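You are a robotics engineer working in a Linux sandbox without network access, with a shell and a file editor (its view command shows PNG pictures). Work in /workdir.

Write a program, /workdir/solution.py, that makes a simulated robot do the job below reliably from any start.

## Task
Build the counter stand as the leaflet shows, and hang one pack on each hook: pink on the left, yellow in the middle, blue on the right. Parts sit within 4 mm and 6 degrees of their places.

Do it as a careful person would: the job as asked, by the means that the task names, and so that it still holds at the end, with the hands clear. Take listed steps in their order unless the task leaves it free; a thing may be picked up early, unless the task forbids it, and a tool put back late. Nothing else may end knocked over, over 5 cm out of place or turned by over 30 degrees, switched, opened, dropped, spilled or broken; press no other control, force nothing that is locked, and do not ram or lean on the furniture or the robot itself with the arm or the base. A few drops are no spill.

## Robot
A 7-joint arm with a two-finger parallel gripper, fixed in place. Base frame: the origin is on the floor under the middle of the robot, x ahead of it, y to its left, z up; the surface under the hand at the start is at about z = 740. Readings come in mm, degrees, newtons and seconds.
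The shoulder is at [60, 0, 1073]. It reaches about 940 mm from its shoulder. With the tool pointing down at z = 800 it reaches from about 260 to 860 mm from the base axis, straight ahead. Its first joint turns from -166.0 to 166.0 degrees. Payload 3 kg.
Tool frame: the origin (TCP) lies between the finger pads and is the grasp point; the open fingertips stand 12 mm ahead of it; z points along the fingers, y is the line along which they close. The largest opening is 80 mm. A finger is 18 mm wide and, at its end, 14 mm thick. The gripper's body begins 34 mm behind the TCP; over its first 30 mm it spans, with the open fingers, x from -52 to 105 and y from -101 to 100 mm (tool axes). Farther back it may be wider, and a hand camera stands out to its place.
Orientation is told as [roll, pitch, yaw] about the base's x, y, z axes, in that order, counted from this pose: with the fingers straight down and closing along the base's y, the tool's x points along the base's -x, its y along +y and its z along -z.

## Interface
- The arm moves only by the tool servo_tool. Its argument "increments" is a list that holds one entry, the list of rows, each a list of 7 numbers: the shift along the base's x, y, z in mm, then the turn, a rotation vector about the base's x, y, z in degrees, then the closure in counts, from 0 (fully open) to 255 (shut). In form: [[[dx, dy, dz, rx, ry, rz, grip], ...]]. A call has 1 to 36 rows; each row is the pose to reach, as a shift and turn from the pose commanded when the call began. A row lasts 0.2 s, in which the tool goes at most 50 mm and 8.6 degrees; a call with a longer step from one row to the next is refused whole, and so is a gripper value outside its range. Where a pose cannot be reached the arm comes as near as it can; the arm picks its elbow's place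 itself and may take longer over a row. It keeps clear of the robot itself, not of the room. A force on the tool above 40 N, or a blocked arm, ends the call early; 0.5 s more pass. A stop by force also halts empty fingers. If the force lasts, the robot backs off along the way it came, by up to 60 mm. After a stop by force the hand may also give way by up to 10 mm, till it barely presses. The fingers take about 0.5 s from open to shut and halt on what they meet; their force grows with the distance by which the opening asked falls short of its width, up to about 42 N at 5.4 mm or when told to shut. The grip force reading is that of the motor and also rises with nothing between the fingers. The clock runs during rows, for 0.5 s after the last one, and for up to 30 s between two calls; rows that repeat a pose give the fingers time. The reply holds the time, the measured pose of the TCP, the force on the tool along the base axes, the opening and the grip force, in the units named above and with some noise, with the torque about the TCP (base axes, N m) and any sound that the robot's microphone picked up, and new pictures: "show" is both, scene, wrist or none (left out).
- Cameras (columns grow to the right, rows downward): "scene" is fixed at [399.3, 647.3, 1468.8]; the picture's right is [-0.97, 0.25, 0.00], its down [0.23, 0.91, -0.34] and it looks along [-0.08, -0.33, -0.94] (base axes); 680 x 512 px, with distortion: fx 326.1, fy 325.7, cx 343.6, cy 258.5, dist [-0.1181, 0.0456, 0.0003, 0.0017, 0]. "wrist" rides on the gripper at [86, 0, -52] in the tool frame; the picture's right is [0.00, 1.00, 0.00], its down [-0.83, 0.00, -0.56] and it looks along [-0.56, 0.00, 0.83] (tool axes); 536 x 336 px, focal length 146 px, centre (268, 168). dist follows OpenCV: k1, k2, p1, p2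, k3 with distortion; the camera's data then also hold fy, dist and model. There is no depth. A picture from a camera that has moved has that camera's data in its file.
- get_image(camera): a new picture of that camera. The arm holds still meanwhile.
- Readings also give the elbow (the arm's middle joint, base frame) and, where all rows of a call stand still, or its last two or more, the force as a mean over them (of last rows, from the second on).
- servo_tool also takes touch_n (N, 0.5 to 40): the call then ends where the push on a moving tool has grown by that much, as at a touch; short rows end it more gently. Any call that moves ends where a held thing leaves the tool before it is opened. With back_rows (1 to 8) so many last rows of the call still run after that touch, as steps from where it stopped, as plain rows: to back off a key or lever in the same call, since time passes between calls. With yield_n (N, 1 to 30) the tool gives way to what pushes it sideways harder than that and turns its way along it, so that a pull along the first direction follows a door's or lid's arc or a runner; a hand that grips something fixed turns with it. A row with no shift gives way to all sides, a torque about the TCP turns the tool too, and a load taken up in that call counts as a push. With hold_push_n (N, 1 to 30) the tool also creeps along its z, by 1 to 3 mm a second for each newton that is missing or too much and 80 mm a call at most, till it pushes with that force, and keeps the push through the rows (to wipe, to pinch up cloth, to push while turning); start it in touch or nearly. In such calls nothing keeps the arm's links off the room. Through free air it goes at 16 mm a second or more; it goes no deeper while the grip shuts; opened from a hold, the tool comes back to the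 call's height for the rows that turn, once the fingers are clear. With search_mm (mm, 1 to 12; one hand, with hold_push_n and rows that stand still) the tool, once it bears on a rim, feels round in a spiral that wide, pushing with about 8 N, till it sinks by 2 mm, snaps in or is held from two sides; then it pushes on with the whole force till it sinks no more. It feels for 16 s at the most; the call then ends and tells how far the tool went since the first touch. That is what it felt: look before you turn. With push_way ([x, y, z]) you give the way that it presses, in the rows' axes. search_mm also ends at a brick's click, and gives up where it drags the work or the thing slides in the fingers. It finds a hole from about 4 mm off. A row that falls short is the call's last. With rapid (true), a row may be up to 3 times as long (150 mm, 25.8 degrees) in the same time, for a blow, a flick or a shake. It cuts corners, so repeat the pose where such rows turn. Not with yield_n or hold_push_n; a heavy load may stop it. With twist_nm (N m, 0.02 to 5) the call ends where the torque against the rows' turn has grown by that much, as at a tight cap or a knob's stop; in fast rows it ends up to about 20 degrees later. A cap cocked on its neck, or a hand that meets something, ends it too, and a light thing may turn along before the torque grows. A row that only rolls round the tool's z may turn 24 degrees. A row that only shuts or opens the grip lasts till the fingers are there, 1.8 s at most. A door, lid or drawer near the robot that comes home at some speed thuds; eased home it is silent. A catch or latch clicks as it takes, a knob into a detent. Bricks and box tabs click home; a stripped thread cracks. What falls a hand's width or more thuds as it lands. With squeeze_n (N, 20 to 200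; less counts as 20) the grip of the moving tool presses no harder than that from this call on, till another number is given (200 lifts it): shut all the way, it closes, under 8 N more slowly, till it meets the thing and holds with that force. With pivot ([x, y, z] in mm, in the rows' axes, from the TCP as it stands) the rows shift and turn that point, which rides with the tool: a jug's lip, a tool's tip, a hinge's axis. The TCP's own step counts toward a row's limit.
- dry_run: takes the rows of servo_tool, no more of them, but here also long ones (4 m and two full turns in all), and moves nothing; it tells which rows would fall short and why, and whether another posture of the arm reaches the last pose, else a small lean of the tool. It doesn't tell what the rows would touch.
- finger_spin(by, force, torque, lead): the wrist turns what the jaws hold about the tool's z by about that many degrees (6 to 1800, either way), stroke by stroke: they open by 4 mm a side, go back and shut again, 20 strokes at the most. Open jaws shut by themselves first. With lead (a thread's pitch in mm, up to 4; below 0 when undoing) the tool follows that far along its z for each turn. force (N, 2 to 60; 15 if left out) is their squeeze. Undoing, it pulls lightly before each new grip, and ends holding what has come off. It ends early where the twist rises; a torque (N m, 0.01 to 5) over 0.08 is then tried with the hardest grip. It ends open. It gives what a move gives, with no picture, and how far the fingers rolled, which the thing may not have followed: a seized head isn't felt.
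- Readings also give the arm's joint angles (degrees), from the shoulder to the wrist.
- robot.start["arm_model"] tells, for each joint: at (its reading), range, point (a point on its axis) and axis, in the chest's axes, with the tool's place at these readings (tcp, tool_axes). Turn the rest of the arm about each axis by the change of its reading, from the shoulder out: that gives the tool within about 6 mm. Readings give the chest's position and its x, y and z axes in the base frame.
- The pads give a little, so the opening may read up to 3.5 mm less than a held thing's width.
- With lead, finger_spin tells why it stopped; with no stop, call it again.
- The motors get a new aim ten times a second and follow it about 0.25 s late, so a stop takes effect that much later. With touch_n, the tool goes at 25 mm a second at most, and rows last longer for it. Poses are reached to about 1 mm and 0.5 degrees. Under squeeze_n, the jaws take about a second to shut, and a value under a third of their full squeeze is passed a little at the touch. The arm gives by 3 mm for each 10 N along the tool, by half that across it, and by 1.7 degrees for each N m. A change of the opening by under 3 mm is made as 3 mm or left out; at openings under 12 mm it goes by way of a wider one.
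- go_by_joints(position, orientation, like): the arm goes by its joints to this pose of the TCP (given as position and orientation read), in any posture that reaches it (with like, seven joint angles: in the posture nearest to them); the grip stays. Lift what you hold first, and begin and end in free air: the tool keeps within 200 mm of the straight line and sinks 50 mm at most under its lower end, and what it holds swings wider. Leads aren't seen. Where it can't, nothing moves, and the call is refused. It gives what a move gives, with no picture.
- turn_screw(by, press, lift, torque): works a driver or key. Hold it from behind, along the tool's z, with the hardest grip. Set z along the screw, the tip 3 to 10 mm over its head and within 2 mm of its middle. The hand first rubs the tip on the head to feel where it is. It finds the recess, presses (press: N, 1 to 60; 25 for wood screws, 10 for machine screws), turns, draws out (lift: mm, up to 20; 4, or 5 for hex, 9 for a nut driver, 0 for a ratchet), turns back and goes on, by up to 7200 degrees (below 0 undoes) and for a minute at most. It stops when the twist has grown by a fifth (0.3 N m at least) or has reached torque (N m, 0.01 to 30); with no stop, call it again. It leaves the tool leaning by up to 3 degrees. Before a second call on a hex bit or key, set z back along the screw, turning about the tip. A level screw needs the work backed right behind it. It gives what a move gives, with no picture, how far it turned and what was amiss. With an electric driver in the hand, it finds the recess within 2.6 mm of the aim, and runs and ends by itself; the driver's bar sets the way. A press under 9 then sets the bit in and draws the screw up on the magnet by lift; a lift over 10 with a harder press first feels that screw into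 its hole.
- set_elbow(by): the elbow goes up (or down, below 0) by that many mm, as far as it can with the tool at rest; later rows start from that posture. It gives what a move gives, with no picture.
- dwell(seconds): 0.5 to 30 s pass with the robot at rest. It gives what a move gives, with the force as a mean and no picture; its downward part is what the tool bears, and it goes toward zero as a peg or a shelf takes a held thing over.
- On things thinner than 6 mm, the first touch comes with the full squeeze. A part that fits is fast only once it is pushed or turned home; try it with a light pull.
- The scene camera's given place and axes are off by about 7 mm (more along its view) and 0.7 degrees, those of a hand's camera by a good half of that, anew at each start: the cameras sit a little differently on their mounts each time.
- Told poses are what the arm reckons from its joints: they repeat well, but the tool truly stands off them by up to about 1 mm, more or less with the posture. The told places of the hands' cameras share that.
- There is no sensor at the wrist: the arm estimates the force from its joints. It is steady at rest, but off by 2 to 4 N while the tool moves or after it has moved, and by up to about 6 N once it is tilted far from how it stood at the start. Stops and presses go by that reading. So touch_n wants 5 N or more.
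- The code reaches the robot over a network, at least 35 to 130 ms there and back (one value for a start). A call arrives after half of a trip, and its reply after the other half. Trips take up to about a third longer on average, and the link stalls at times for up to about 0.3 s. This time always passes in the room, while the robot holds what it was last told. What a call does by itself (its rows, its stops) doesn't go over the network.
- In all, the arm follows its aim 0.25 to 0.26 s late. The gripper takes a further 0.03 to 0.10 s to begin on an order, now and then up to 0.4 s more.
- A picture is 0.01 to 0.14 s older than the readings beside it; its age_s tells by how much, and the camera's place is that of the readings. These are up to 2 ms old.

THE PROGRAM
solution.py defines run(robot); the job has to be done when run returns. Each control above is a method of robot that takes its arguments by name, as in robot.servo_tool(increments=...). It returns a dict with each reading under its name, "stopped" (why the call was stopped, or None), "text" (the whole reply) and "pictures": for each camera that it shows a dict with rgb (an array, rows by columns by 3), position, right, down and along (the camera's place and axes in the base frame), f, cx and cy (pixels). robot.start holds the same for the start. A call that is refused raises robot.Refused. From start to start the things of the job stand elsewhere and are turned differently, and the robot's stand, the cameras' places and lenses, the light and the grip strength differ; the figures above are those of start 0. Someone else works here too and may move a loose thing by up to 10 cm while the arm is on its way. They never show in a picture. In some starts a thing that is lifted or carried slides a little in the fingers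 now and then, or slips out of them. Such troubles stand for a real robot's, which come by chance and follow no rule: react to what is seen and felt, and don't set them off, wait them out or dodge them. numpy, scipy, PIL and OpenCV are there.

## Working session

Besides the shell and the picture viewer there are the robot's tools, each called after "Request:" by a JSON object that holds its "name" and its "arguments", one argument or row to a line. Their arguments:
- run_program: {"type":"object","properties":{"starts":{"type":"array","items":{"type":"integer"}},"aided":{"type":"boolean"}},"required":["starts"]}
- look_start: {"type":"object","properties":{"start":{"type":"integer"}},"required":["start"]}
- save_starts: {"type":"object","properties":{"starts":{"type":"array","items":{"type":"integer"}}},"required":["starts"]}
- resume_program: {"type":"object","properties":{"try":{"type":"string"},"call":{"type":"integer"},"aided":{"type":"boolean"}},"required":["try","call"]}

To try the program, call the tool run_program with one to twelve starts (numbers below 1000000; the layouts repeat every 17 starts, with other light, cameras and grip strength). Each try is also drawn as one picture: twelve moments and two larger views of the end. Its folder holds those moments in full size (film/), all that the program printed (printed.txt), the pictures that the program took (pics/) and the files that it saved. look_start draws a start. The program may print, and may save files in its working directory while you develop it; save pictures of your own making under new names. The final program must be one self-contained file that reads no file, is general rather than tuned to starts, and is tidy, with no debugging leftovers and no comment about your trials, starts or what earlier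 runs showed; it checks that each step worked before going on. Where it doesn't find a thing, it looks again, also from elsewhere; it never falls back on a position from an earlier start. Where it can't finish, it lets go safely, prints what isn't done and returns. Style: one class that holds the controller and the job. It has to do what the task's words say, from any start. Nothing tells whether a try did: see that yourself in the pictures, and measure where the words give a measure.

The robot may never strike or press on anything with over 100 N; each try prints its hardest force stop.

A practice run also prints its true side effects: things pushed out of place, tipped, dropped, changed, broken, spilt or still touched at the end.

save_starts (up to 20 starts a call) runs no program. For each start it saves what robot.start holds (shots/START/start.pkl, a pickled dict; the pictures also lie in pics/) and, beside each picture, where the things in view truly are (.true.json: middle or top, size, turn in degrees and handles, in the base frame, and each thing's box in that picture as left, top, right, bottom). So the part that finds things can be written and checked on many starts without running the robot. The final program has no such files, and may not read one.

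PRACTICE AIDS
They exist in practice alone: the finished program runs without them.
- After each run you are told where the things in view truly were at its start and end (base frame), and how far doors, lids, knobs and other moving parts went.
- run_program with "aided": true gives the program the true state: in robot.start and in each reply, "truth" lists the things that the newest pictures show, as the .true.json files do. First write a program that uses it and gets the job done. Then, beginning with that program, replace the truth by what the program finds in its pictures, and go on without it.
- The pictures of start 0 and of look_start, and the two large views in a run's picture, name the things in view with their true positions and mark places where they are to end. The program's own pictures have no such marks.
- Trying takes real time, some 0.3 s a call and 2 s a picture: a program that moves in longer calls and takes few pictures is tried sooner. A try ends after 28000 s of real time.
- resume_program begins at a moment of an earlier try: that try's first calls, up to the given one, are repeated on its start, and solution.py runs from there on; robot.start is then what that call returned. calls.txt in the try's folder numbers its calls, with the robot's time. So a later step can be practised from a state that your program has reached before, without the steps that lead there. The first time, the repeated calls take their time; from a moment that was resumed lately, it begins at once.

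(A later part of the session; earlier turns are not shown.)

```bash
cd /workdir; ls; ls runs | tail -20; wc -l src/*; cat src/a_geometry* src/b_parts* 
```

```text
dev
pics
runs
shots
solution.py
src
start0
v
008_start18
009_start0
009_start1
009_start2
009_start3
009_start4
009_start5
009_start6
009_start7
009_start8
010_start10
010_start12
010_start13
010_start14
010_start15
010_start16
010_start9
012_start0
012_start4
012_start9
  166 src/a_geometry.py
   30 src/b2_robot.py
   59 src/b3_handling.py
  127 src/b_parts.py
  263 src/c_vision.py
  187 src/d_motion.py
  228 src/e_job.py
 1060 total
"""Builds the counter stand and hangs the packs on its hooks.

Lengths are in mm, angles in degrees, poses are 4 x 4 matrices.  All work is done in the stand's
frame: its origin lies on the table midway between the sockets, x points to the back, y to the
left and z up.  A part's own frame has these axes when the part is in its place.
"""
import itertools
from types import SimpleNamespace as Record

import cv2
import numpy as np
from numpy.linalg import inv, norm
from scipy.spatial.transform import Rotation


def pose(x=0.0, y=0.0, z=0.0, rx=0.0, ry=0.0, rz=0.0):
    """A shift with turns about the fixed x, y and z axes, in that order."""
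    result = np.eye(4)
    result[:3, :3] = Rotation.from_euler("xyz", [rx, ry, rz], degrees=True).as_matrix()
    result[:3, 3] = x, y, z
    return result


def from_twist(twists):
    """The poses of one or many rows of a shift and a rotation vector."""
    twists = np.array(twists, float)
    result = np.zeros(twists.shape[:-1] + (4, 4))
    result[..., :3, :3] = Rotation.from_rotvec(twists[..., 3:], degrees=True).as_matrix()
    result[..., :3, 3] = twists[..., :3]
    result[..., 3, 3] = 1
    return result


def difference(start, end):
    """The shift and rotation vector, in the outer frame, that lead from one pose to another."""
    turn = Rotation.from_matrix(end[..., :3, :3] @ start[..., :3, :3].swapaxes(-1, -2))
    return np.concatenate([end[..., :3, 3] - start[..., :3, 3], turn.as_rotvec(degrees=True)], -1)


def moved(start, step):
    """A pose after a shift and a turn about its own origin, both given in the outer frame."""
    result = from_twist(step)
    result[..., :3, :3] = result[..., :3, :3] @ start[:3, :3]
    result[..., :3, 3] += start[:3, 3]
    return result


def heading(poses):
    """How far poses are turned about the vertical."""
    return np.degrees(np.arctan2(poses[..., 1, 0] - poses[..., 0, 1], poses[..., 0, 0] + poses[..., 1, 1]))


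def interpolate(corners, shift, turn, pause=False):
    """Poses along straight legs, in steps no longer than given; a pause repeats each sharp corner."""
    poses, way = [corners[0]], np.zeros(3)
    for start, end in zip(corners, corners[1:]):
        leg = difference(start, end)
        count = int(np.ceil(max(norm(leg[:3]) / shift, norm(leg[3:]) / turn) - 0.01))
        if pause and count and norm(way) > 10 and way @ leg[:3] < 0.8 * norm(way) * norm(leg[:3]):
            poses.append(start)
        if count:
            poses.extend(moved(start, np.outer(np.arange(1, count + 1) / count, leg)))
            way = leg[:3] / count
    return np.array(poses)


def transform(poses, points):
    """Points in the outer frame of one pose or of each of many."""
    return points @ poses[..., :3, :3].swapaxes(-1, -2) + poses[..., None, :3, 3]


def lattice(xs, ys, zs):
    return np.array(list(itertools.product(*map(np.atleast_1d, (xs, ys, zs)))), float)


def ramp(value, low, high):
    return np.clip((value - low) / (high - low), 0, 1)


def cramp(gap):
    """What it costs to work with so little room."""
    return np.maximum(10 - gap, 0) ** 2 / 8


def prism(profile, axis, low, high):
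    """The corners of a convex profile drawn out along one axis."""
    count = len(profile)
    corners = np.empty((2 * count, 3))
    corners[:, [a for a in range(3) if a != axis]] = np.tile(profile, (2, 1))
    corners[:, axis] = np.repeat([low, high], count)
    return corners


def box(x0, x1, y0, y1, z0, z1):
    return prism([(x0, y0), (x1, y0), (x1, y1), (x0, y1)], 2, z0, z1)


def wall(outer, inner, low, top, lead, axis, start, end):
    """One side of a slot, with a lead-in at its upper inner edge."""
    profile = [(outer, low), (outer, top), (inner + np.sign(outer - inner) * lead, top),
               (inner, top - 1.6 * lead), (inner, low)]
    return prism(profile, axis, start, end)


def faces(corners):
    """Eight outward planes that bound a prism."""
    count = len(corners) // 2
    triples = [(0, 1, 2), (count, count + 1, count + 2)]
    triples += [(i % count, (i + 1) % count, count + i % count) for i in range(6)]
    a, b, c = corners[np.array(triples).T]
    normals = np.cross(b - a, c - a)
    normals *= (np.sign((normals * (a - corners.mean(0))).sum(1)) / norm(normals, axis=1))[:, None]
    return np.c_[normals, -(normals * a).sum(1)]


def shape(*solids):
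    """A body made of (colour, prism) pairs, with what vision and planning need to know of it."""
    corners = [solid for _, solid in solids]
    planes = np.array([faces(solid) for solid in corners])
    points, ways = [], []
    for solid in corners:
        count = len(solid) // 2
        for i in range(count):
            j = (i + 1) % count
            for a, b in solid[[[i, j], [count + i, count + j], [i, count + i]]]:
                length = norm(b - a)
                pieces = int(min(length / 2, 6 + length / 8))
                points += [a + (b - a) * (k + 0.5) / pieces for k in range(pieces)]
                ways += [(b - a) / length] * pieces
    points, ways = np.array(points), np.array(ways)
    across = np.cross(ways, [0.31, 0.57, 0.76])
    across /= norm(across, axis=1, keepdims=True)
    angles = (np.arange(24) * np.pi / 12 + 0.05)[:, None, None]
    ring = points + 0.15 * (np.cos(angles) * across + np.sin(angles) * np.cross(ways, across))
    buried = np.any([(ring @ p[:, :3].T + p[:, 3] < 0).all(-1) for p in planes], 0).sum(0)
    real = (buried != 12) & (buried < 23)
    low, high = (np.array([bound(solid, 0) for solid in corners]) for bound in (np.min, np.max))
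    return Record(solids=solids, corners=np.vstack(corners), planes=planes, points=points[real],
                  ways=ways[real], centres=(low + high) / 2, halves=(high - low) / 2,
                  middle=(low.min(0) + high.max(0)) / 2, size=high.max(0) - low.min(0),
                  colours=sorted({colour for colour, _ in solids} - {"clear"}))


def point_gaps(offsets, halves):
    """How far points lie outside upright boxes, given from the boxes' centres."""
    return norm(np.maximum(np.abs(offsets) - halves, 0), axis=-1)


def box_gaps(offsets, axes, halves, upright_halves):
    """How far turned boxes are from upright ones at the least, by their separating axes."""
    own = axes.swapaxes(1, 2)
    crossed = np.cross(own[:, :, None], np.eye(3)).reshape(-1, 9, 3)
    lengths = norm(crossed, axis=2, keepdims=True)
    crossed = np.where(lengths > 0.01, crossed / (lengths + 1e-9), own[:, :1])
    ways = np.concatenate([own, np.broadcast_to(np.eye(3), own.shape), crossed], 1)
    gaps = (np.abs(ways @ offsets[..., None]) - np.abs(ways @ axes) @ halves[..., None]
            - np.abs(ways) @ upright_halves[..., None])
    return gaps[..., 0].max(1)


def obstacle(place, *bounds):
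    low, high = np.reshape(bounds, (3, 2)).T
    middle, size = (low + high) / 2, high - low
    return Record(pose=place, shape=Record(middle=middle, size=size, centres=middle[None], halves=size[None] / 2))


SIDES = (1, -1)

# The stand's measures.
POST_Y = 140.0
SOCKET_FLOOR = 14.3
CRADLE_FLOORS = (91.5, 213.5)
CRADLE_X = -12.3
SLOT_FLOOR = 264.3
POST_LENGTH = 284.5
CHANNEL_X = -99.0
CHANNEL_FLOOR = 16.0
NOTCHES = {"pink": 85.0, "yellow": 0.0, "blue": -85.0}
NOTCH_FLOOR = 15.6
HOOK_DROOP = -2.0
ARM_TOP = -14.2
PACK_X = -34.0
HOLE = (72.0, 84.3)
HEADER_TAB = 8.0


def base_shape():
    solids = [("white", box(-109.8, 39.3, -164.5, 164.5, 2.3, 12.6))]
    for s in SIDES:
        solids.append(("dark", wall(CHANNEL_X + 5.8 * s, CHANNEL_X + 2 * s, 12.6, 24.2, 1, 1, -124.7, 124.7)))
        solids.append(("dark", box(CHANNEL_X - 2, CHANNEL_X + 2, 121.8 * s, 124.7 * s, 12.6, 24.2)))
        for y in (POST_Y, -POST_Y):
            solids.append(("white", wall(12.2 * s, 8.2 * s, 12.6, 47.2, 1.5, 1, y - 14.2, y + 14.2)))
            solids.append(("white", wall(y + 14.2 * s, y + 10.2 * s, 12.6, 47.2, 1.5, 0, -8.2, 8.2)))
    return shape(*solids)


def upright_shape():
    solids = [("white", box(-8, 8, -10, 10, 0, SLOT_FLOOR))]
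    solids += [("white", wall(8 * s, 2 * s, SLOT_FLOOR, POST_LENGTH, 2.9, 1, -10, 10)) for s in SIDES]
    for z in CRADLE_FLOORS:
        solids.append(("dark", box(-20.5, -8, -10, 10, z - 7, z)))
        solids.append(("dark", wall(-20.5, -16.5, z, z + 16.5, 1.6, 1, -10, 10)))
    return shape(*solids)


def bar_shape():
    profile = [(-4, 0), (4, 0), (4, 13.4), (2.6, NOTCH_FLOOR), (-2.6, NOTCH_FLOOR), (-4, 13.4)]
    solids = [prism(profile, 1, -150.7, 150.7)]
    for s in SIDES:
        solids.append(box(-7.9, 7.9, 150.7 * s, 157 * s, 0, 20.6))
        solids.append(wall(150.7 * s, 94.5 * s, 1, 20.6, 1.9, 0, -4, 4))
        land = [(9.5, 1), (75.5, 1), (75.5, 17.6), (73.6, 20.6), (11.4, 20.6), (9.5, 17.6)]
        solids.append(prism(np.array(land) * (s, 1), 0, -4, 4))
    return shape(*[("orange", solid) for solid in solids])


def hook_shape():
    tip = [(-54.1, ARM_TOP), (-54.1, ARM_TOP - 2.9), (-60.8, -12.4), (-60.8, -11.4)]
    solids = [box(-7.7, 7.4, -8.7, 8.7, 0, 18.8), box(-7.7, -4.1, -8.7, 8.7, -17.5, 0),
              box(4.1, 7.4, -8.7, 8.7, -10.7, 0), box(-54.1, -7.7, -4.1, 4.1, ARM_TOP - 2.9, ARM_TOP),
              prism(tip, 1, -4.1, 4.1)]
    return shape(*[("dark", solid) for solid in solids])


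def pack_shape(colour):
    spans = [(-32, 32, 0, HOLE[0]), (-32, -10, *HOLE), (10, 32, *HOLE), (-32, 32, HOLE[1], 91)]
    return shape(*[(colour, box(-1.1, 1.1, *span)) for span in spans], ("clear", box(-7, 7, -25, 25, 13, 55)))


def header_shape():
    tab = [(-128, HEADER_TAB), (-128, 4), (-124, 0), (124, 0), (128, 4), (128, HEADER_TAB)]
    return shape(("purple", box(-1.5, 1.5, -154, 154, HEADER_TAB, 68)), ("purple", prism(tab, 0, -1.5, 1.5)))


def card_marks(colour, half_length, rows, top):
    along = np.linspace(4 - half_length, half_length - 4, 11)
    around = np.vstack([lattice(0, (half_length + 7, -half_length - 7), np.linspace(*rows, 3)),
                        lattice(0, along[::3], (-7, top + 7))])
    return [(colour, lattice(0, along, rows), 1), (colour, around, -0.7)]


def pack_kind(colour):
    face = np.vstack([lattice(0, (-28, -16, 16, 28), (61, 74, 87)), lattice(0, (-29, 29), (20, 40))])
    around = np.vstack([lattice(0, (-39, 39), (40, 64, 86)), lattice(0, (-24, 0, 24), 98)])
    return Record(shape=pack_shape(colour), key=(0, 0, 63), cell=4, rest=pose(z=8), two_faced=True,
                  marks=[(colour, face, 1), (colour, around, -0.7)])


BASE_RIM = np.vstack([lattice((-124, 53), np.linspace(-150, 150, 5), 6), lattice((-95, -55, -15), (-178, 178), 6)])

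# For each kind of thing: its shape; a key point that shows its first colour and the grid on which
# that point is sought; how it stands in its holder; whether it is the same after half a turn; and
# marks, groups of points that do (weight above 0) or do not (below 0) show a colour.
KINDS = {
    "base": Record(
        shape=base_shape(), key=(-35, 0, 12), cell=12, rest=pose(), two_faced=False,
        marks=[("bright", lattice((-80, -50, -22, 30), np.linspace(-155, 155, 6), 12), 1.6),
               ("bright", lattice(CHANNEL_X, np.linspace(-115, 115, 9), 22), -0.6),
               ("bright", BASE_RIM, -0.7), ("white", BASE_RIM, -0.3), ("dark", BASE_RIM, -1.2)]),
    "leaflet": Record(
        shape=shape(("white", box(-1, 1, -215, 215, 0, 298))), key=(0, 0, 8), cell=8, rest=pose(ry=30),
        two_faced=False,
        marks=[("white", np.vstack([lattice(0, np.linspace(-205, 205, 9), 7), lattice(0, (-207, 207), (35, 70))]), 1),
               ("white", np.vstack([lattice(0, np.linspace(-205, 205, 9), -9), lattice(0, (-226, 226), (10, 40))]), -1)]),
    "upright": Record(
        shape=upright_shape(), key=(-16, 0, 96), cell=4, rest=pose(z=8), two_faced=False,
        marks=[("dark", lattice(-17, (-5, 5), (90, 102, 212, 224)), 0.6),
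               ("white", lattice(0, (-5, 5), (55, 70, 140, 160, 180, 255, 275)), 0.4),
               ("dark", lattice(-17, (-19, 19), (96, 218)), -0.3),
               ("dark", lattice(-12, 0, (68, 126, 190, 248)), -0.3)]),
    "bar": Record(
        shape=bar_shape(), key=(0, 0, 8), cell=4, rest=pose(z=4), two_faced=True,
        marks=[("orange", lattice(0, np.linspace(-152, 152, 17), 9), 1),
               ("orange", lattice((-3, 3), (-165, 165), (6, 14)), -0.3),
               ("orange", np.vstack([lattice((-16, 16), (-120, -40, 40, 120), 9),
                                     lattice(0, (-120, 120), (-10, 30))]), -0.3)]),
    "strip": Record(
        shape=shape(("yellow", box(-1.5, 1.5, -120, 120, 0, 35))), key=(0, 0, 29), cell=4, rest=pose(z=8),
        two_faced=True, marks=card_marks("yellow", 120, (5, 30), 35)),
    "header": Record(
        shape=header_shape(), key=(0, 0, 58), cell=5, rest=pose(z=8), two_faced=True,
        marks=card_marks("purple", 154, (14, 62), 68)),
    "hook": Record(
        shape=hook_shape(), key=(0, 0, 9), cell=3, rest=pose(z=40, ry=HOOK_DROOP), two_faced=False,
        marks=[("dark", np.vstack([lattice((-4, 4), (-5, 5), (4, 15)), lattice(-6, (-5, 5), -10)]), 0.5),
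               ("dark", lattice(np.linspace(-18, -55, 6), 0, -15.5), 0.5),
               ("dark", np.vstack([lattice((-30, -50), (-11, 11), -15.5), [(-70, 0, -14), (-35, 0, 2), (-35, 0, -30)],
                                   [(0, 18, 12), (0, -18, 12), (17, 0, 12), (0, 0, 29)]]), -0.6)]),
    **{colour: pack_kind(colour) for colour in NOTCHES},
}
```

```bash
cd /workdir; cat src/b2_robot* src/b3_handling* src/c_vision*
```

```text
# The tool with its fingers straight down and its camera towards -x.
DOWN = np.diag([-1.0, 1.0, -1.0, 1.0])

# Balls that cover the arm: sideways, lengthways and radius on the forearm, from the wrist; and
# outwards, along the tool and radius on the wrist.
FOREARM = np.array([(55, 0, 55), (80, 0, 50), (90, -55, 40), (85, -95, 36), (70, -135, 38), (45, -180, 48),
                    (0, -220, 60), (0, -300, 60), (0, -380, 62)])
WRIST = np.array([(0, 0, 52), (44, 0, 50), (88, -35, 48), (88, 10, 48), (88, 55, 47), (88, 85, 45)])

# The joints keep off a stretched elbow, a straight wrist and an elbow swung far out.
EASY_LOW = (-180, -180, -100, 36, -180, 0, -360)
EASY_HIGH = (180, 180, 100, 180, 180, 180, 360)
EASE_PER_DEGREE = np.array([1, 1, 0.5, 0.7, 1, 0.8, 1])

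ROOMY = 20.0
CLUTTER = 42.0


def hand_solids(opening):
    """The hand in the tool's frame: its body, its fingers and what stands out above them."""
    gap = opening / 2
    solids = [box(-21, 21, -101, 101, -62, -34)]
    for s in SIDES:
        solids += [box(-9, 9, s * gap, s * (gap + 15), -6, 12), box(-10, 10, s * (gap + 3), s * (gap + 21), -14, -6),
                   box(-10.5, 10.5, s * (gap + 7), s * (gap + 26), -34, -14)]
    return np.array(solids + [box(-31, 31, -101, 101, -105, -55), box(-52, -28, -16, 16, -92, -45),
                              box(72, 105, -15, 15, -80, -42), box(28, 72, -15, 15, -100, -60),
                              box(-25, 25, -100, 105, -145, -105)])


def handling(width, opening, headings, spots, pitches, rolls, entry):
    """How a kind of part is taken and put.

    It is that wide in the fingers, which open so far to take it.  A grasp is the tool's pose in the
    part's frame, at a spot given as (towards the camera, up); the first spot and pitch are the best
    liked.  A roll tips the hand away from a neighbour as it takes the part.  The entry is the way
    into its place, as poses in the frame of that place.
    """
    choices = list(itertools.product(headings, spots, pitches))
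    grasps = [pose(rz=yaw) @ pose(x=-spot[0], z=spot[1], ry=pitch) @ DOWN for yaw, spot, pitch in choices]
    costs = [abs(pitch - pitches[0]) / 12 + norm(np.subtract(spot, spots[0]) / (20, 5)) for _, spot, pitch in choices]
    return Record(width=width, opening=opening, grasps=np.array(grasps), costs=np.array(costs), rolls=rolls,
                  release=max(width + 10, 13), entry=entry)


ACROSS = (90, -90)
LEANS = (0, -12, 12, -24, 24, -6, 6, -16, 16, -19, 20, 30, 36)
ROLLS = (0, -6, 6, -11, 11, -17, 17)
HANDLING = {
    "upright": handling(20, 44, (0,), [(0, 266)], (-25, -15, -35, 0), (0,), [pose(z=46), pose(z=-3)]),
    "strip": handling(3, 14, ACROSS, [(30, 31), (30, 35), (30, 39)], LEANS[:3], ROLLS, [pose(z=38), pose(z=-3)]),
    "bar": handling(8, 24, ACROSS, [(0, 14), (22, 17), (-22, 17), (55, 17), (-55, 17)], LEANS[:5], ROLLS,
                    [pose(-25, 3, 24), pose(-4, 3, 24, rz=-1.5), pose(-4, -1.5, 24, rz=-1.5), pose(0.3, -1.5, 24),
                     pose(0.3, 0, 20), pose(z=-3)]),
    "hook": handling(15.1, 31, ACROSS, [(0, 14)], LEANS, (0,),
                     [pose(-2, 0, 36), pose(-2, 0, 13), pose(0.3, 0, 13), pose(z=-3)]),
    "header": handling(3, 20, ACROSS, [(0, 58), (30, 58)], LEANS[:5], (0,), [pose(z=40), pose(z=-3)]),
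    **dict.fromkeys(NOTCHES, handling(2.2, 18, ACROSS, [(-21, 92.5)], LEANS[:7], (0,),
                                      [pose(x=-42, z=32), pose(x=-40, z=5.3), pose(z=5.3), pose(z=0.7)])),
}
SET_DOWN = [pose(z=45), pose(z=-3)]
COUNTS = {"leaflet": 1, "header": 1, "strip": 1, "bar": 2, "upright": 2, "pink": 2, "yellow": 2, "blue": 2, "hook": 6}
SPREADS = {"leaflet": (8, 8, 0, 0, 0, 3), "bar": (4, 8, 5, 1.5, 0, 3), "strip": (4, 8, 4, 0.5, 3, 3),
           "header": (4, 8, 4, 0.5, 2, 3)}
TABLE = ((-300, 330), (-560, 640))
HOVER = pose(z=52)


class StandBuilder:
    """Finds the parts with the cameras, and puts them together in the leaflet's order."""

    def __init__(self, robot):
        self.robot, self.reply = robot, robot.start
        model, chest = self.reply["arm_model"], np.array(self.reply["chest position"])
        tool = pose(*(chest + model["tcp"]))
        tool[:3, :3] = Rotation.from_matrix(np.transpose(model["tool_axes"])).as_matrix()
        low, high = np.transpose(model["range"])
        self.arm = Record(zero=np.array(model["at"]), points=chest + model["point"], tool=tool,
                          axes=model["axis"] / norm(model["axis"], axis=1, keepdims=True),
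                          low=np.maximum(low, EASY_LOW), high=np.minimum(high, EASY_HIGH))
        self.scene_camera = self.reply["pictures"]["scene"]["position"]
        self.frame = pose(z=740)
        self.mount, self.eye = None, np.eye(4)
        self.white, self.hand_rim = np.ones(3, np.float32), 31
        self.random = np.random.default_rng(0)
        self.things, self.last_seen = [], {}
        self.opening, self.held, self.held_width, self.grip = 80.0, None, 0.0, np.eye(4)

    # ------------------------------------------------------------------ pictures

    def _view(self, reply, camera="wrist"):
        """A picture with its camera's told pose in the robot's frame."""
        picture = reply["pictures"][camera]
        told = np.eye(4)
        axes = np.column_stack([picture[name] for name in ("right", "down", "along")])
        told[:3, :3] = Rotation.from_matrix(axes).as_matrix()
        told[:3, 3] = picture["position"]
        tool = self._tool_in_robot(self.reply)
        if camera == "wrist":
            self.mount = inv(tool) @ told if self.mount is None else self.mount
            told = tool @ self.mount
        view = Record(rgb=np.asarray(picture["rgb"]), told=told, on_hand=camera == "wrist", colours=None,
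                      focal=np.array([picture["f"], picture.get("fy", picture["f"])]),
                      centre=np.array([picture["cx"], picture["cy"]]) - 0.5, dist=picture.get("dist"),
                      tool=tool, opening=self.reply["opening"])
        self._aim(view)
        return view

    def _aim(self, view):
        """Sets a view's pose in the stand's frame and blanks what the hand covers in it."""
        view.pose = inv(self.frame) @ view.told @ (self.eye if view.on_hand else np.eye(4))
        view.blank = np.zeros(view.rgb.shape[:2], np.uint8)
        if view.on_hand:
            tool = inv(self.frame) @ view.tool
            for corners in hand_solids(view.opening)[:7]:
                self._paint(view.blank, view, transform(tool, corners))
            view.blank = cv2.dilate(view.blank, np.ones((self.hand_rim, self.hand_rim), np.uint8))

    @staticmethod
    def _project(view, points):
        """The pixels of points, and whether they fall into the picture."""
        local = (points - view.pose[:3, 3]) @ view.pose[:3, :3]
        flat = local[..., :2] / np.maximum(local[..., 2:], 1)
        seen = local[..., 2] > 12
        if view.dist is not None:
            k1, k2, p1, p2, k3 = view.dist
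            x, y = flat[..., 0], flat[..., 1]
            r2 = x * x + y * y
            gain = 1 + r2 * (k1 + r2 * (k2 + r2 * k3))
            flat = np.stack([x * gain + 2 * p1 * x * y + p2 * (r2 + 2 * x * x),
                             y * gain + 2 * p2 * x * y + p1 * (r2 + 2 * y * y)], -1)
            seen &= r2 < 3
        pixels = flat * view.focal + view.centre
        height, width = view.rgb.shape[:2]
        u, v = pixels[..., 0], pixels[..., 1]
        return pixels, seen & (u > 2) & (u < width - 3) & (v > 2) & (v < height - 3)

    def _paint(self, mask, view, corners, value=1):
        if ((corners - view.pose[:3, 3]) @ view.pose[:3, 2]).min() > 5:
            pixels = np.clip(self._project(view, corners)[0], -5000, 5000)
            cv2.fillConvexPoly(mask, cv2.convexHull(np.round(pixels).astype(np.int32)), value)

    def _colours(self, view):
        """How much each pixel looks like each of the parts' colours."""
        if view.colours is None:
            smooth = cv2.GaussianBlur(view.rgb.astype(np.float32), (0, 0), 0.6)
            level = (smooth + 4) / (self.white if view.on_hand else np.ones(3, np.float32))
            red, blue = np.log(level[..., 0] / level[..., 1]), np.log(level[..., 2] / level[..., 1])
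            light = level.max(2) / np.percentile(level.max(2)[view.blank == 0], 80)
            tint = np.hypot(red, 0.7 * blue)
            view.colours = {
                "bright": ramp(level.min(2), 0, np.percentile(level.min(2), 99)) * ramp(tint, 0.6, 0.15),
                "white": ramp(tint, 0.26, 0.15) * ramp(light, 0.5, 0.8),
                "dark": ramp(tint, 0.3, 0.18) * ramp(light, 0.68, 0.45),
                "orange": ramp(red, 0.34, 0.5) * ramp(blue, -0.05, -0.2),
                "purple": ramp(red, 0.05, 0.18) * ramp(blue - red, 0, 0.15),
                "yellow": ramp(-blue - 1.5 * np.maximum(red, 0), 0.2, 0.5),
                "pink": ramp(red, 0.08, 0.22) * ramp(blue, -0.12, 0) * ramp(red - blue, 0, 0.1),
                "blue": ramp(blue, 0.11, 0.2) * ramp(red, -0.08, -0.18) * ramp(light, 0.3, 0.45),
            }
        return view.colours

    def _layers(self, kind, views, others=()):
        """The colour maps that a kind's marks read, less what the hand and known things account for."""
        layers = []
        for view in views:
            layers.append({})
            for colour in {mark[0] for mark in kind.marks} | set(kind.shape.colours):
                known = np.zeros_like(view.blank)
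                for thing in others:
                    for shade, corners in thing.shape.solids:
                        if shade == colour:
                            self._paint(known, view, transform(thing.pose, corners))
                blank = view.blank | cv2.dilate(known, np.ones((3, 3), np.uint8))
                layers[-1][colour] = np.where(blank, -1, self._colours(view)[colour])
        return layers

    def _share(self, colour, points, views, layers):
        """The mean of a colour over groups of points and the views that show them, near ones first."""
        total, count = 0, 0.08 * points.shape[-2]
        for view, layer in zip(views, layers):
            pixels, seen = self._project(view, points)
            pixels = np.where(seen[..., None], pixels + 0.5, 0).astype(int)
            values = layer[colour][pixels[..., 1], pixels[..., 0]]
            nearness = (2.5 * view.focal[0] / norm(points[..., :1, :] - view.pose[:3, 3], axis=-1)) ** 2 * seen
            total = total + (nearness * np.maximum(values, 0)).sum(-1)
            count = count + (nearness * np.where(values < 0, 0.4, 1)).sum(-1)
        return total / count

    def _support(self, kind, poses, views, layers):
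        """How well the colours bear out a thing at each of these poses, up to about 1."""
        batches = np.array_split(poses, 1 + len(poses) // 5000)
        return np.concatenate([sum(weight * self._share(colour, transform(batch, points), views, layers)
                                   for colour, points, weight in kind.marks) for batch in batches])

    def _climb(self, kind, start, pivot, spread, views, layers):
        """Improves a pose by its colours, with random steps in the frame of a pivot."""
        mean, spread = np.zeros(6), np.array(spread, float)
        scale = spread + 1e-6
        for _ in range(7):
            steps = mean + spread * self.random.standard_normal((200, 6))
            scores = self._support(kind, pivot @ from_twist(steps) @ inv(pivot) @ start, views, layers)
            best = steps[np.argsort(0.002 * ((steps / scale) ** 2).sum(1) - scores)[:25]]
            mean, spread = best.mean(0), 0.7 * best.std(0) + 0.3 * spread
        found = pivot @ from_twist(mean) @ inv(pivot) @ start
        return self._support(kind, found[None], views, layers)[0], found

    def _contrast(self, thing, views, layers):
        """How much more of its colours lie inside a thing's outline than around it, up to 1."""
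        colours = thing.shape.colours
        sums = np.zeros((len(colours), 2, 2))
        for view, layer in zip(views, layers):
            labels = np.zeros_like(view.blank)
            for shade, corners in thing.shape.solids:
                self._paint(labels, view, transform(thing.pose, corners), (*colours, "clear").index(shade) + 1)
            for k, colour in enumerate(colours):
                inside = (labels == k + 1).astype(np.uint8)
                wide, close = (cv2.dilate(inside, np.ones((size, size), np.uint8)) for size in (9, 3))
                for side, region in enumerate((inside > 0, (wide > close) & (labels <= len(colours)))):
                    values = layer[colour][region]
                    sums[k, side] += values[values > 0].sum(), (values >= 0).sum() + 0.3 * (values < 0).sum()
        means = sums[..., 0] / (sums[..., 1] + 10)
        return float(np.mean(means[:, 0] - means[:, 1]))

    def _search(self, name, views, area, rests, spread, others, count=1):
        """The best supported things of a kind that rest in one of the given ways within an area."""
        kind = KINDS[name]
        layers = self._layers(kind, views, others)
        seeds = []
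        for rest in rests:
            key = transform(rest, np.array([kind.key], float))[0]
            xs, ys = (np.arange(low, high, kind.cell) for low, high in area)
            spots = np.stack([*np.meshgrid(xs, ys), np.full((len(ys), len(xs)), key[2])], -1).reshape(-1, 3)
            shares = self._share(kind.marks[0][0], spots[:, None], views, layers)
            order = np.argsort(-shares)[:4000 // len(views)]
            spots = spots[order[shares[order] > 0.2]]
            turns = np.array([pose(rz=yaw) @ pose(*-key) @ rest for yaw in range(0, 360, 6)])
            poses = np.repeat(turns[None], len(spots), 0)
            poses[..., :3, 3] += spots[:, None]
            seeds.append(poses.reshape(-1, 4, 4))
        seeds = np.concatenate(seeds)
        if not len(seeds):
            return []
        scores = self._support(kind, seeds, views, layers)
        centres = transform(seeds, kind.shape.middle[None])[:, 0]
        guesses = []
        while len(guesses) < 3 * count + len(rests) + 1 and scores.max() > 0.15:
            best = scores.argmax()
            pivot = pose(*centres[best])
            thing = Record(name=name, kind=kind, shape=kind.shape, views=list(views))
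            support, thing.pose = self._climb(kind, seeds[best], pivot, spread, views, layers)
            match = self._fit(thing, views, pivot, np.array(spread) + 0.3, others=others)
            thing.score = (support + match + 2 * self._contrast(thing, views, layers)) / 4
            guesses.append(thing)
            likeness = (seeds[:, :3, :3] * seeds[best, :3, :3]).sum(1)
            if kind.two_faced:
                likeness[:, :2] = np.abs(likeness[:, :2])
            scores[(likeness.sum(1) > 2.7) & (norm(centres - centres[best], axis=1) < 5 * kind.cell)] = -1
        found = []
        for thing in sorted(guesses, key=lambda guess: -guess.score):
            if all(self._overlap(thing, other) < 0.25 for other in found):
                found.append(thing)
        return found[:count]

    @staticmethod
    def _overlap(thing, other):
        """The share of a thing's edges that lie in or close by another thing."""
        points = transform(inv(other.pose) @ thing.pose, thing.shape.points)
        outside = np.abs(points[:, None] - other.shape.centres) - other.shape.halves
        return np.mean(outside.max(2).min(1) < 6)

    # ------------------------------------------------------------------ edges

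    def _outline(self, thing, view, others):
        """Those of a thing's edge points that a view shows, and the edges' normals in the picture."""
        points = transform(thing.pose, thing.shape.points)
        pixels, seen = self._project(view, points)
        ahead = self._project(view, points + 0.5 * thing.shape.ways @ thing.pose[:3, :3].T)[0] - pixels
        index = np.flatnonzero(seen & (norm(ahead, axis=1) > 0.08))
        index = index[view.blank[pixels[index, 1].astype(int), pixels[index, 0].astype(int)] == 0]
        for body in (thing, *others):
            planes = body.shape.planes @ inv(body.pose)
            near = planes[..., :3] @ points[index].T + planes[..., 3:] + 0.05
            far = planes[..., :3] @ view.pose[:3, 3:] + planes[..., 3:]
            with np.errstate(divide="ignore", invalid="ignore"):
                crossing = near / (near - far)
            enter = np.where(far < near, crossing, 0).max(1)
            leave = np.where(far >= near, crossing, 1).min(1)
            index = index[~(np.minimum(leave, 1) > np.maximum(enter, 0)).any(0)]
        normals = ahead[index, ::-1] * (-1, 1) / norm(ahead[index], axis=1, keepdims=True)
        return index, pixels[index], normals

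    @staticmethod
    def _edges(view, pixels, normals, reach):
        """How far along each normal the nearest clear edge lies, and how strong it is."""
        offsets = np.arange(-reach - 1.5, reach + 1.51, 0.5)
        image, profile = view.rgb.astype(np.float32), 0
        for side in (-1, 0, 1):
            line = pixels[:, None] + offsets[:, None] * normals[:, None] + side * normals[:, None, ::-1] * (-1, 1)
            profile = profile + cv2.remap(image, line.astype(np.float32), None, cv2.INTER_CUBIC,
                                          borderMode=cv2.BORDER_REPLICATE) / 3
        slope = norm(profile[:, 2:] - profile[:, :-2], axis=2)
        before, at, after, offsets = slope[:, :-2], slope[:, 1:-1], slope[:, 2:], offsets[2:-2]
        merit = ((at >= before) & (at > after) & (at > 4)) * np.sqrt(at) * np.exp(-(offsets / reach) ** 2)
        peak = np.arange(len(merit)), merit.argmax(1)
        before, at, after = before[peak], at[peak], after[peak]
        fine = np.clip(0.5 * (before - after) / (before - 2 * at + after - 1e-9), -1, 1)
        return offsets[peak[1]] + 0.5 * fine, at * (merit[peak] > 0)

    def _fit(self, thing, views, pivot, spread, reaches=(3, 2, 1.5, 1.5), others=None, calibrate=False):
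        """Moves a thing's pose onto the edges in the views, and tells the share of edges that match.

        The spread says how far the thing may be off in the pivot's frame.  To calibrate is to
        correct the place of the hand's camera along with it.
        """
        others = [body for body in (self.things if others is None else others) if body is not thing]
        start, eye, state, match = inv(pivot) @ thing.pose, self.eye, np.zeros(12), 0
        stiffness = np.r_[spread, [8, 8, 8, 1, 1, 1] if calibrate else np.full(6, 1e-3)] ** -2.0
        for reach in reaches:
            rows, misses, weights = [], [], []
            for view in views:
                index, pixels, normals = self._outline(thing, view, others)
                if not len(index):
                    continue
                offsets, strengths = self._edges(view, pixels, normals, reach)
                points = transform(thing.pose, thing.shape.points[index])
                local = transform(inv(view.pose), points)
                pull = normals * view.focal / local[:, 2:]
                pull = np.c_[pull, -(pull * local[:, :2]).sum(1) / local[:, 2]]
                push = pull @ view.pose[:3, :3].T @ pivot[:3, :3]
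                lever = transform(inv(pivot), points) - state[:3]
                rows.append(np.c_[push, np.radians(np.cross(lever, push)), -pull, -np.radians(np.cross(local, pull))])
                misses.append(offsets)
                weights.append(np.minimum(strengths / 25, 1))
            if not rows:
                return 0
            rows, misses, weights = map(np.concatenate, (rows, misses, weights))
            step = np.zeros(12)
            for _ in range(8):
                trust = weights / (1 + (4 * (misses - rows @ step) / reach) ** 2)
                step = np.linalg.solve(rows.T @ (rows * trust[:, None]) + np.diag(stiffness),
                                       rows.T @ (trust * misses) - stiffness * state)
            state += step
            match = np.mean((np.abs(misses - rows @ step) < 0.8) & (weights > 0))
            thing.pose = pivot @ from_twist(state[:6]) @ start
            if calibrate:
                self.eye = eye @ from_twist(state[6:])
                for view in views:
                    self._aim(view)
        return match
```

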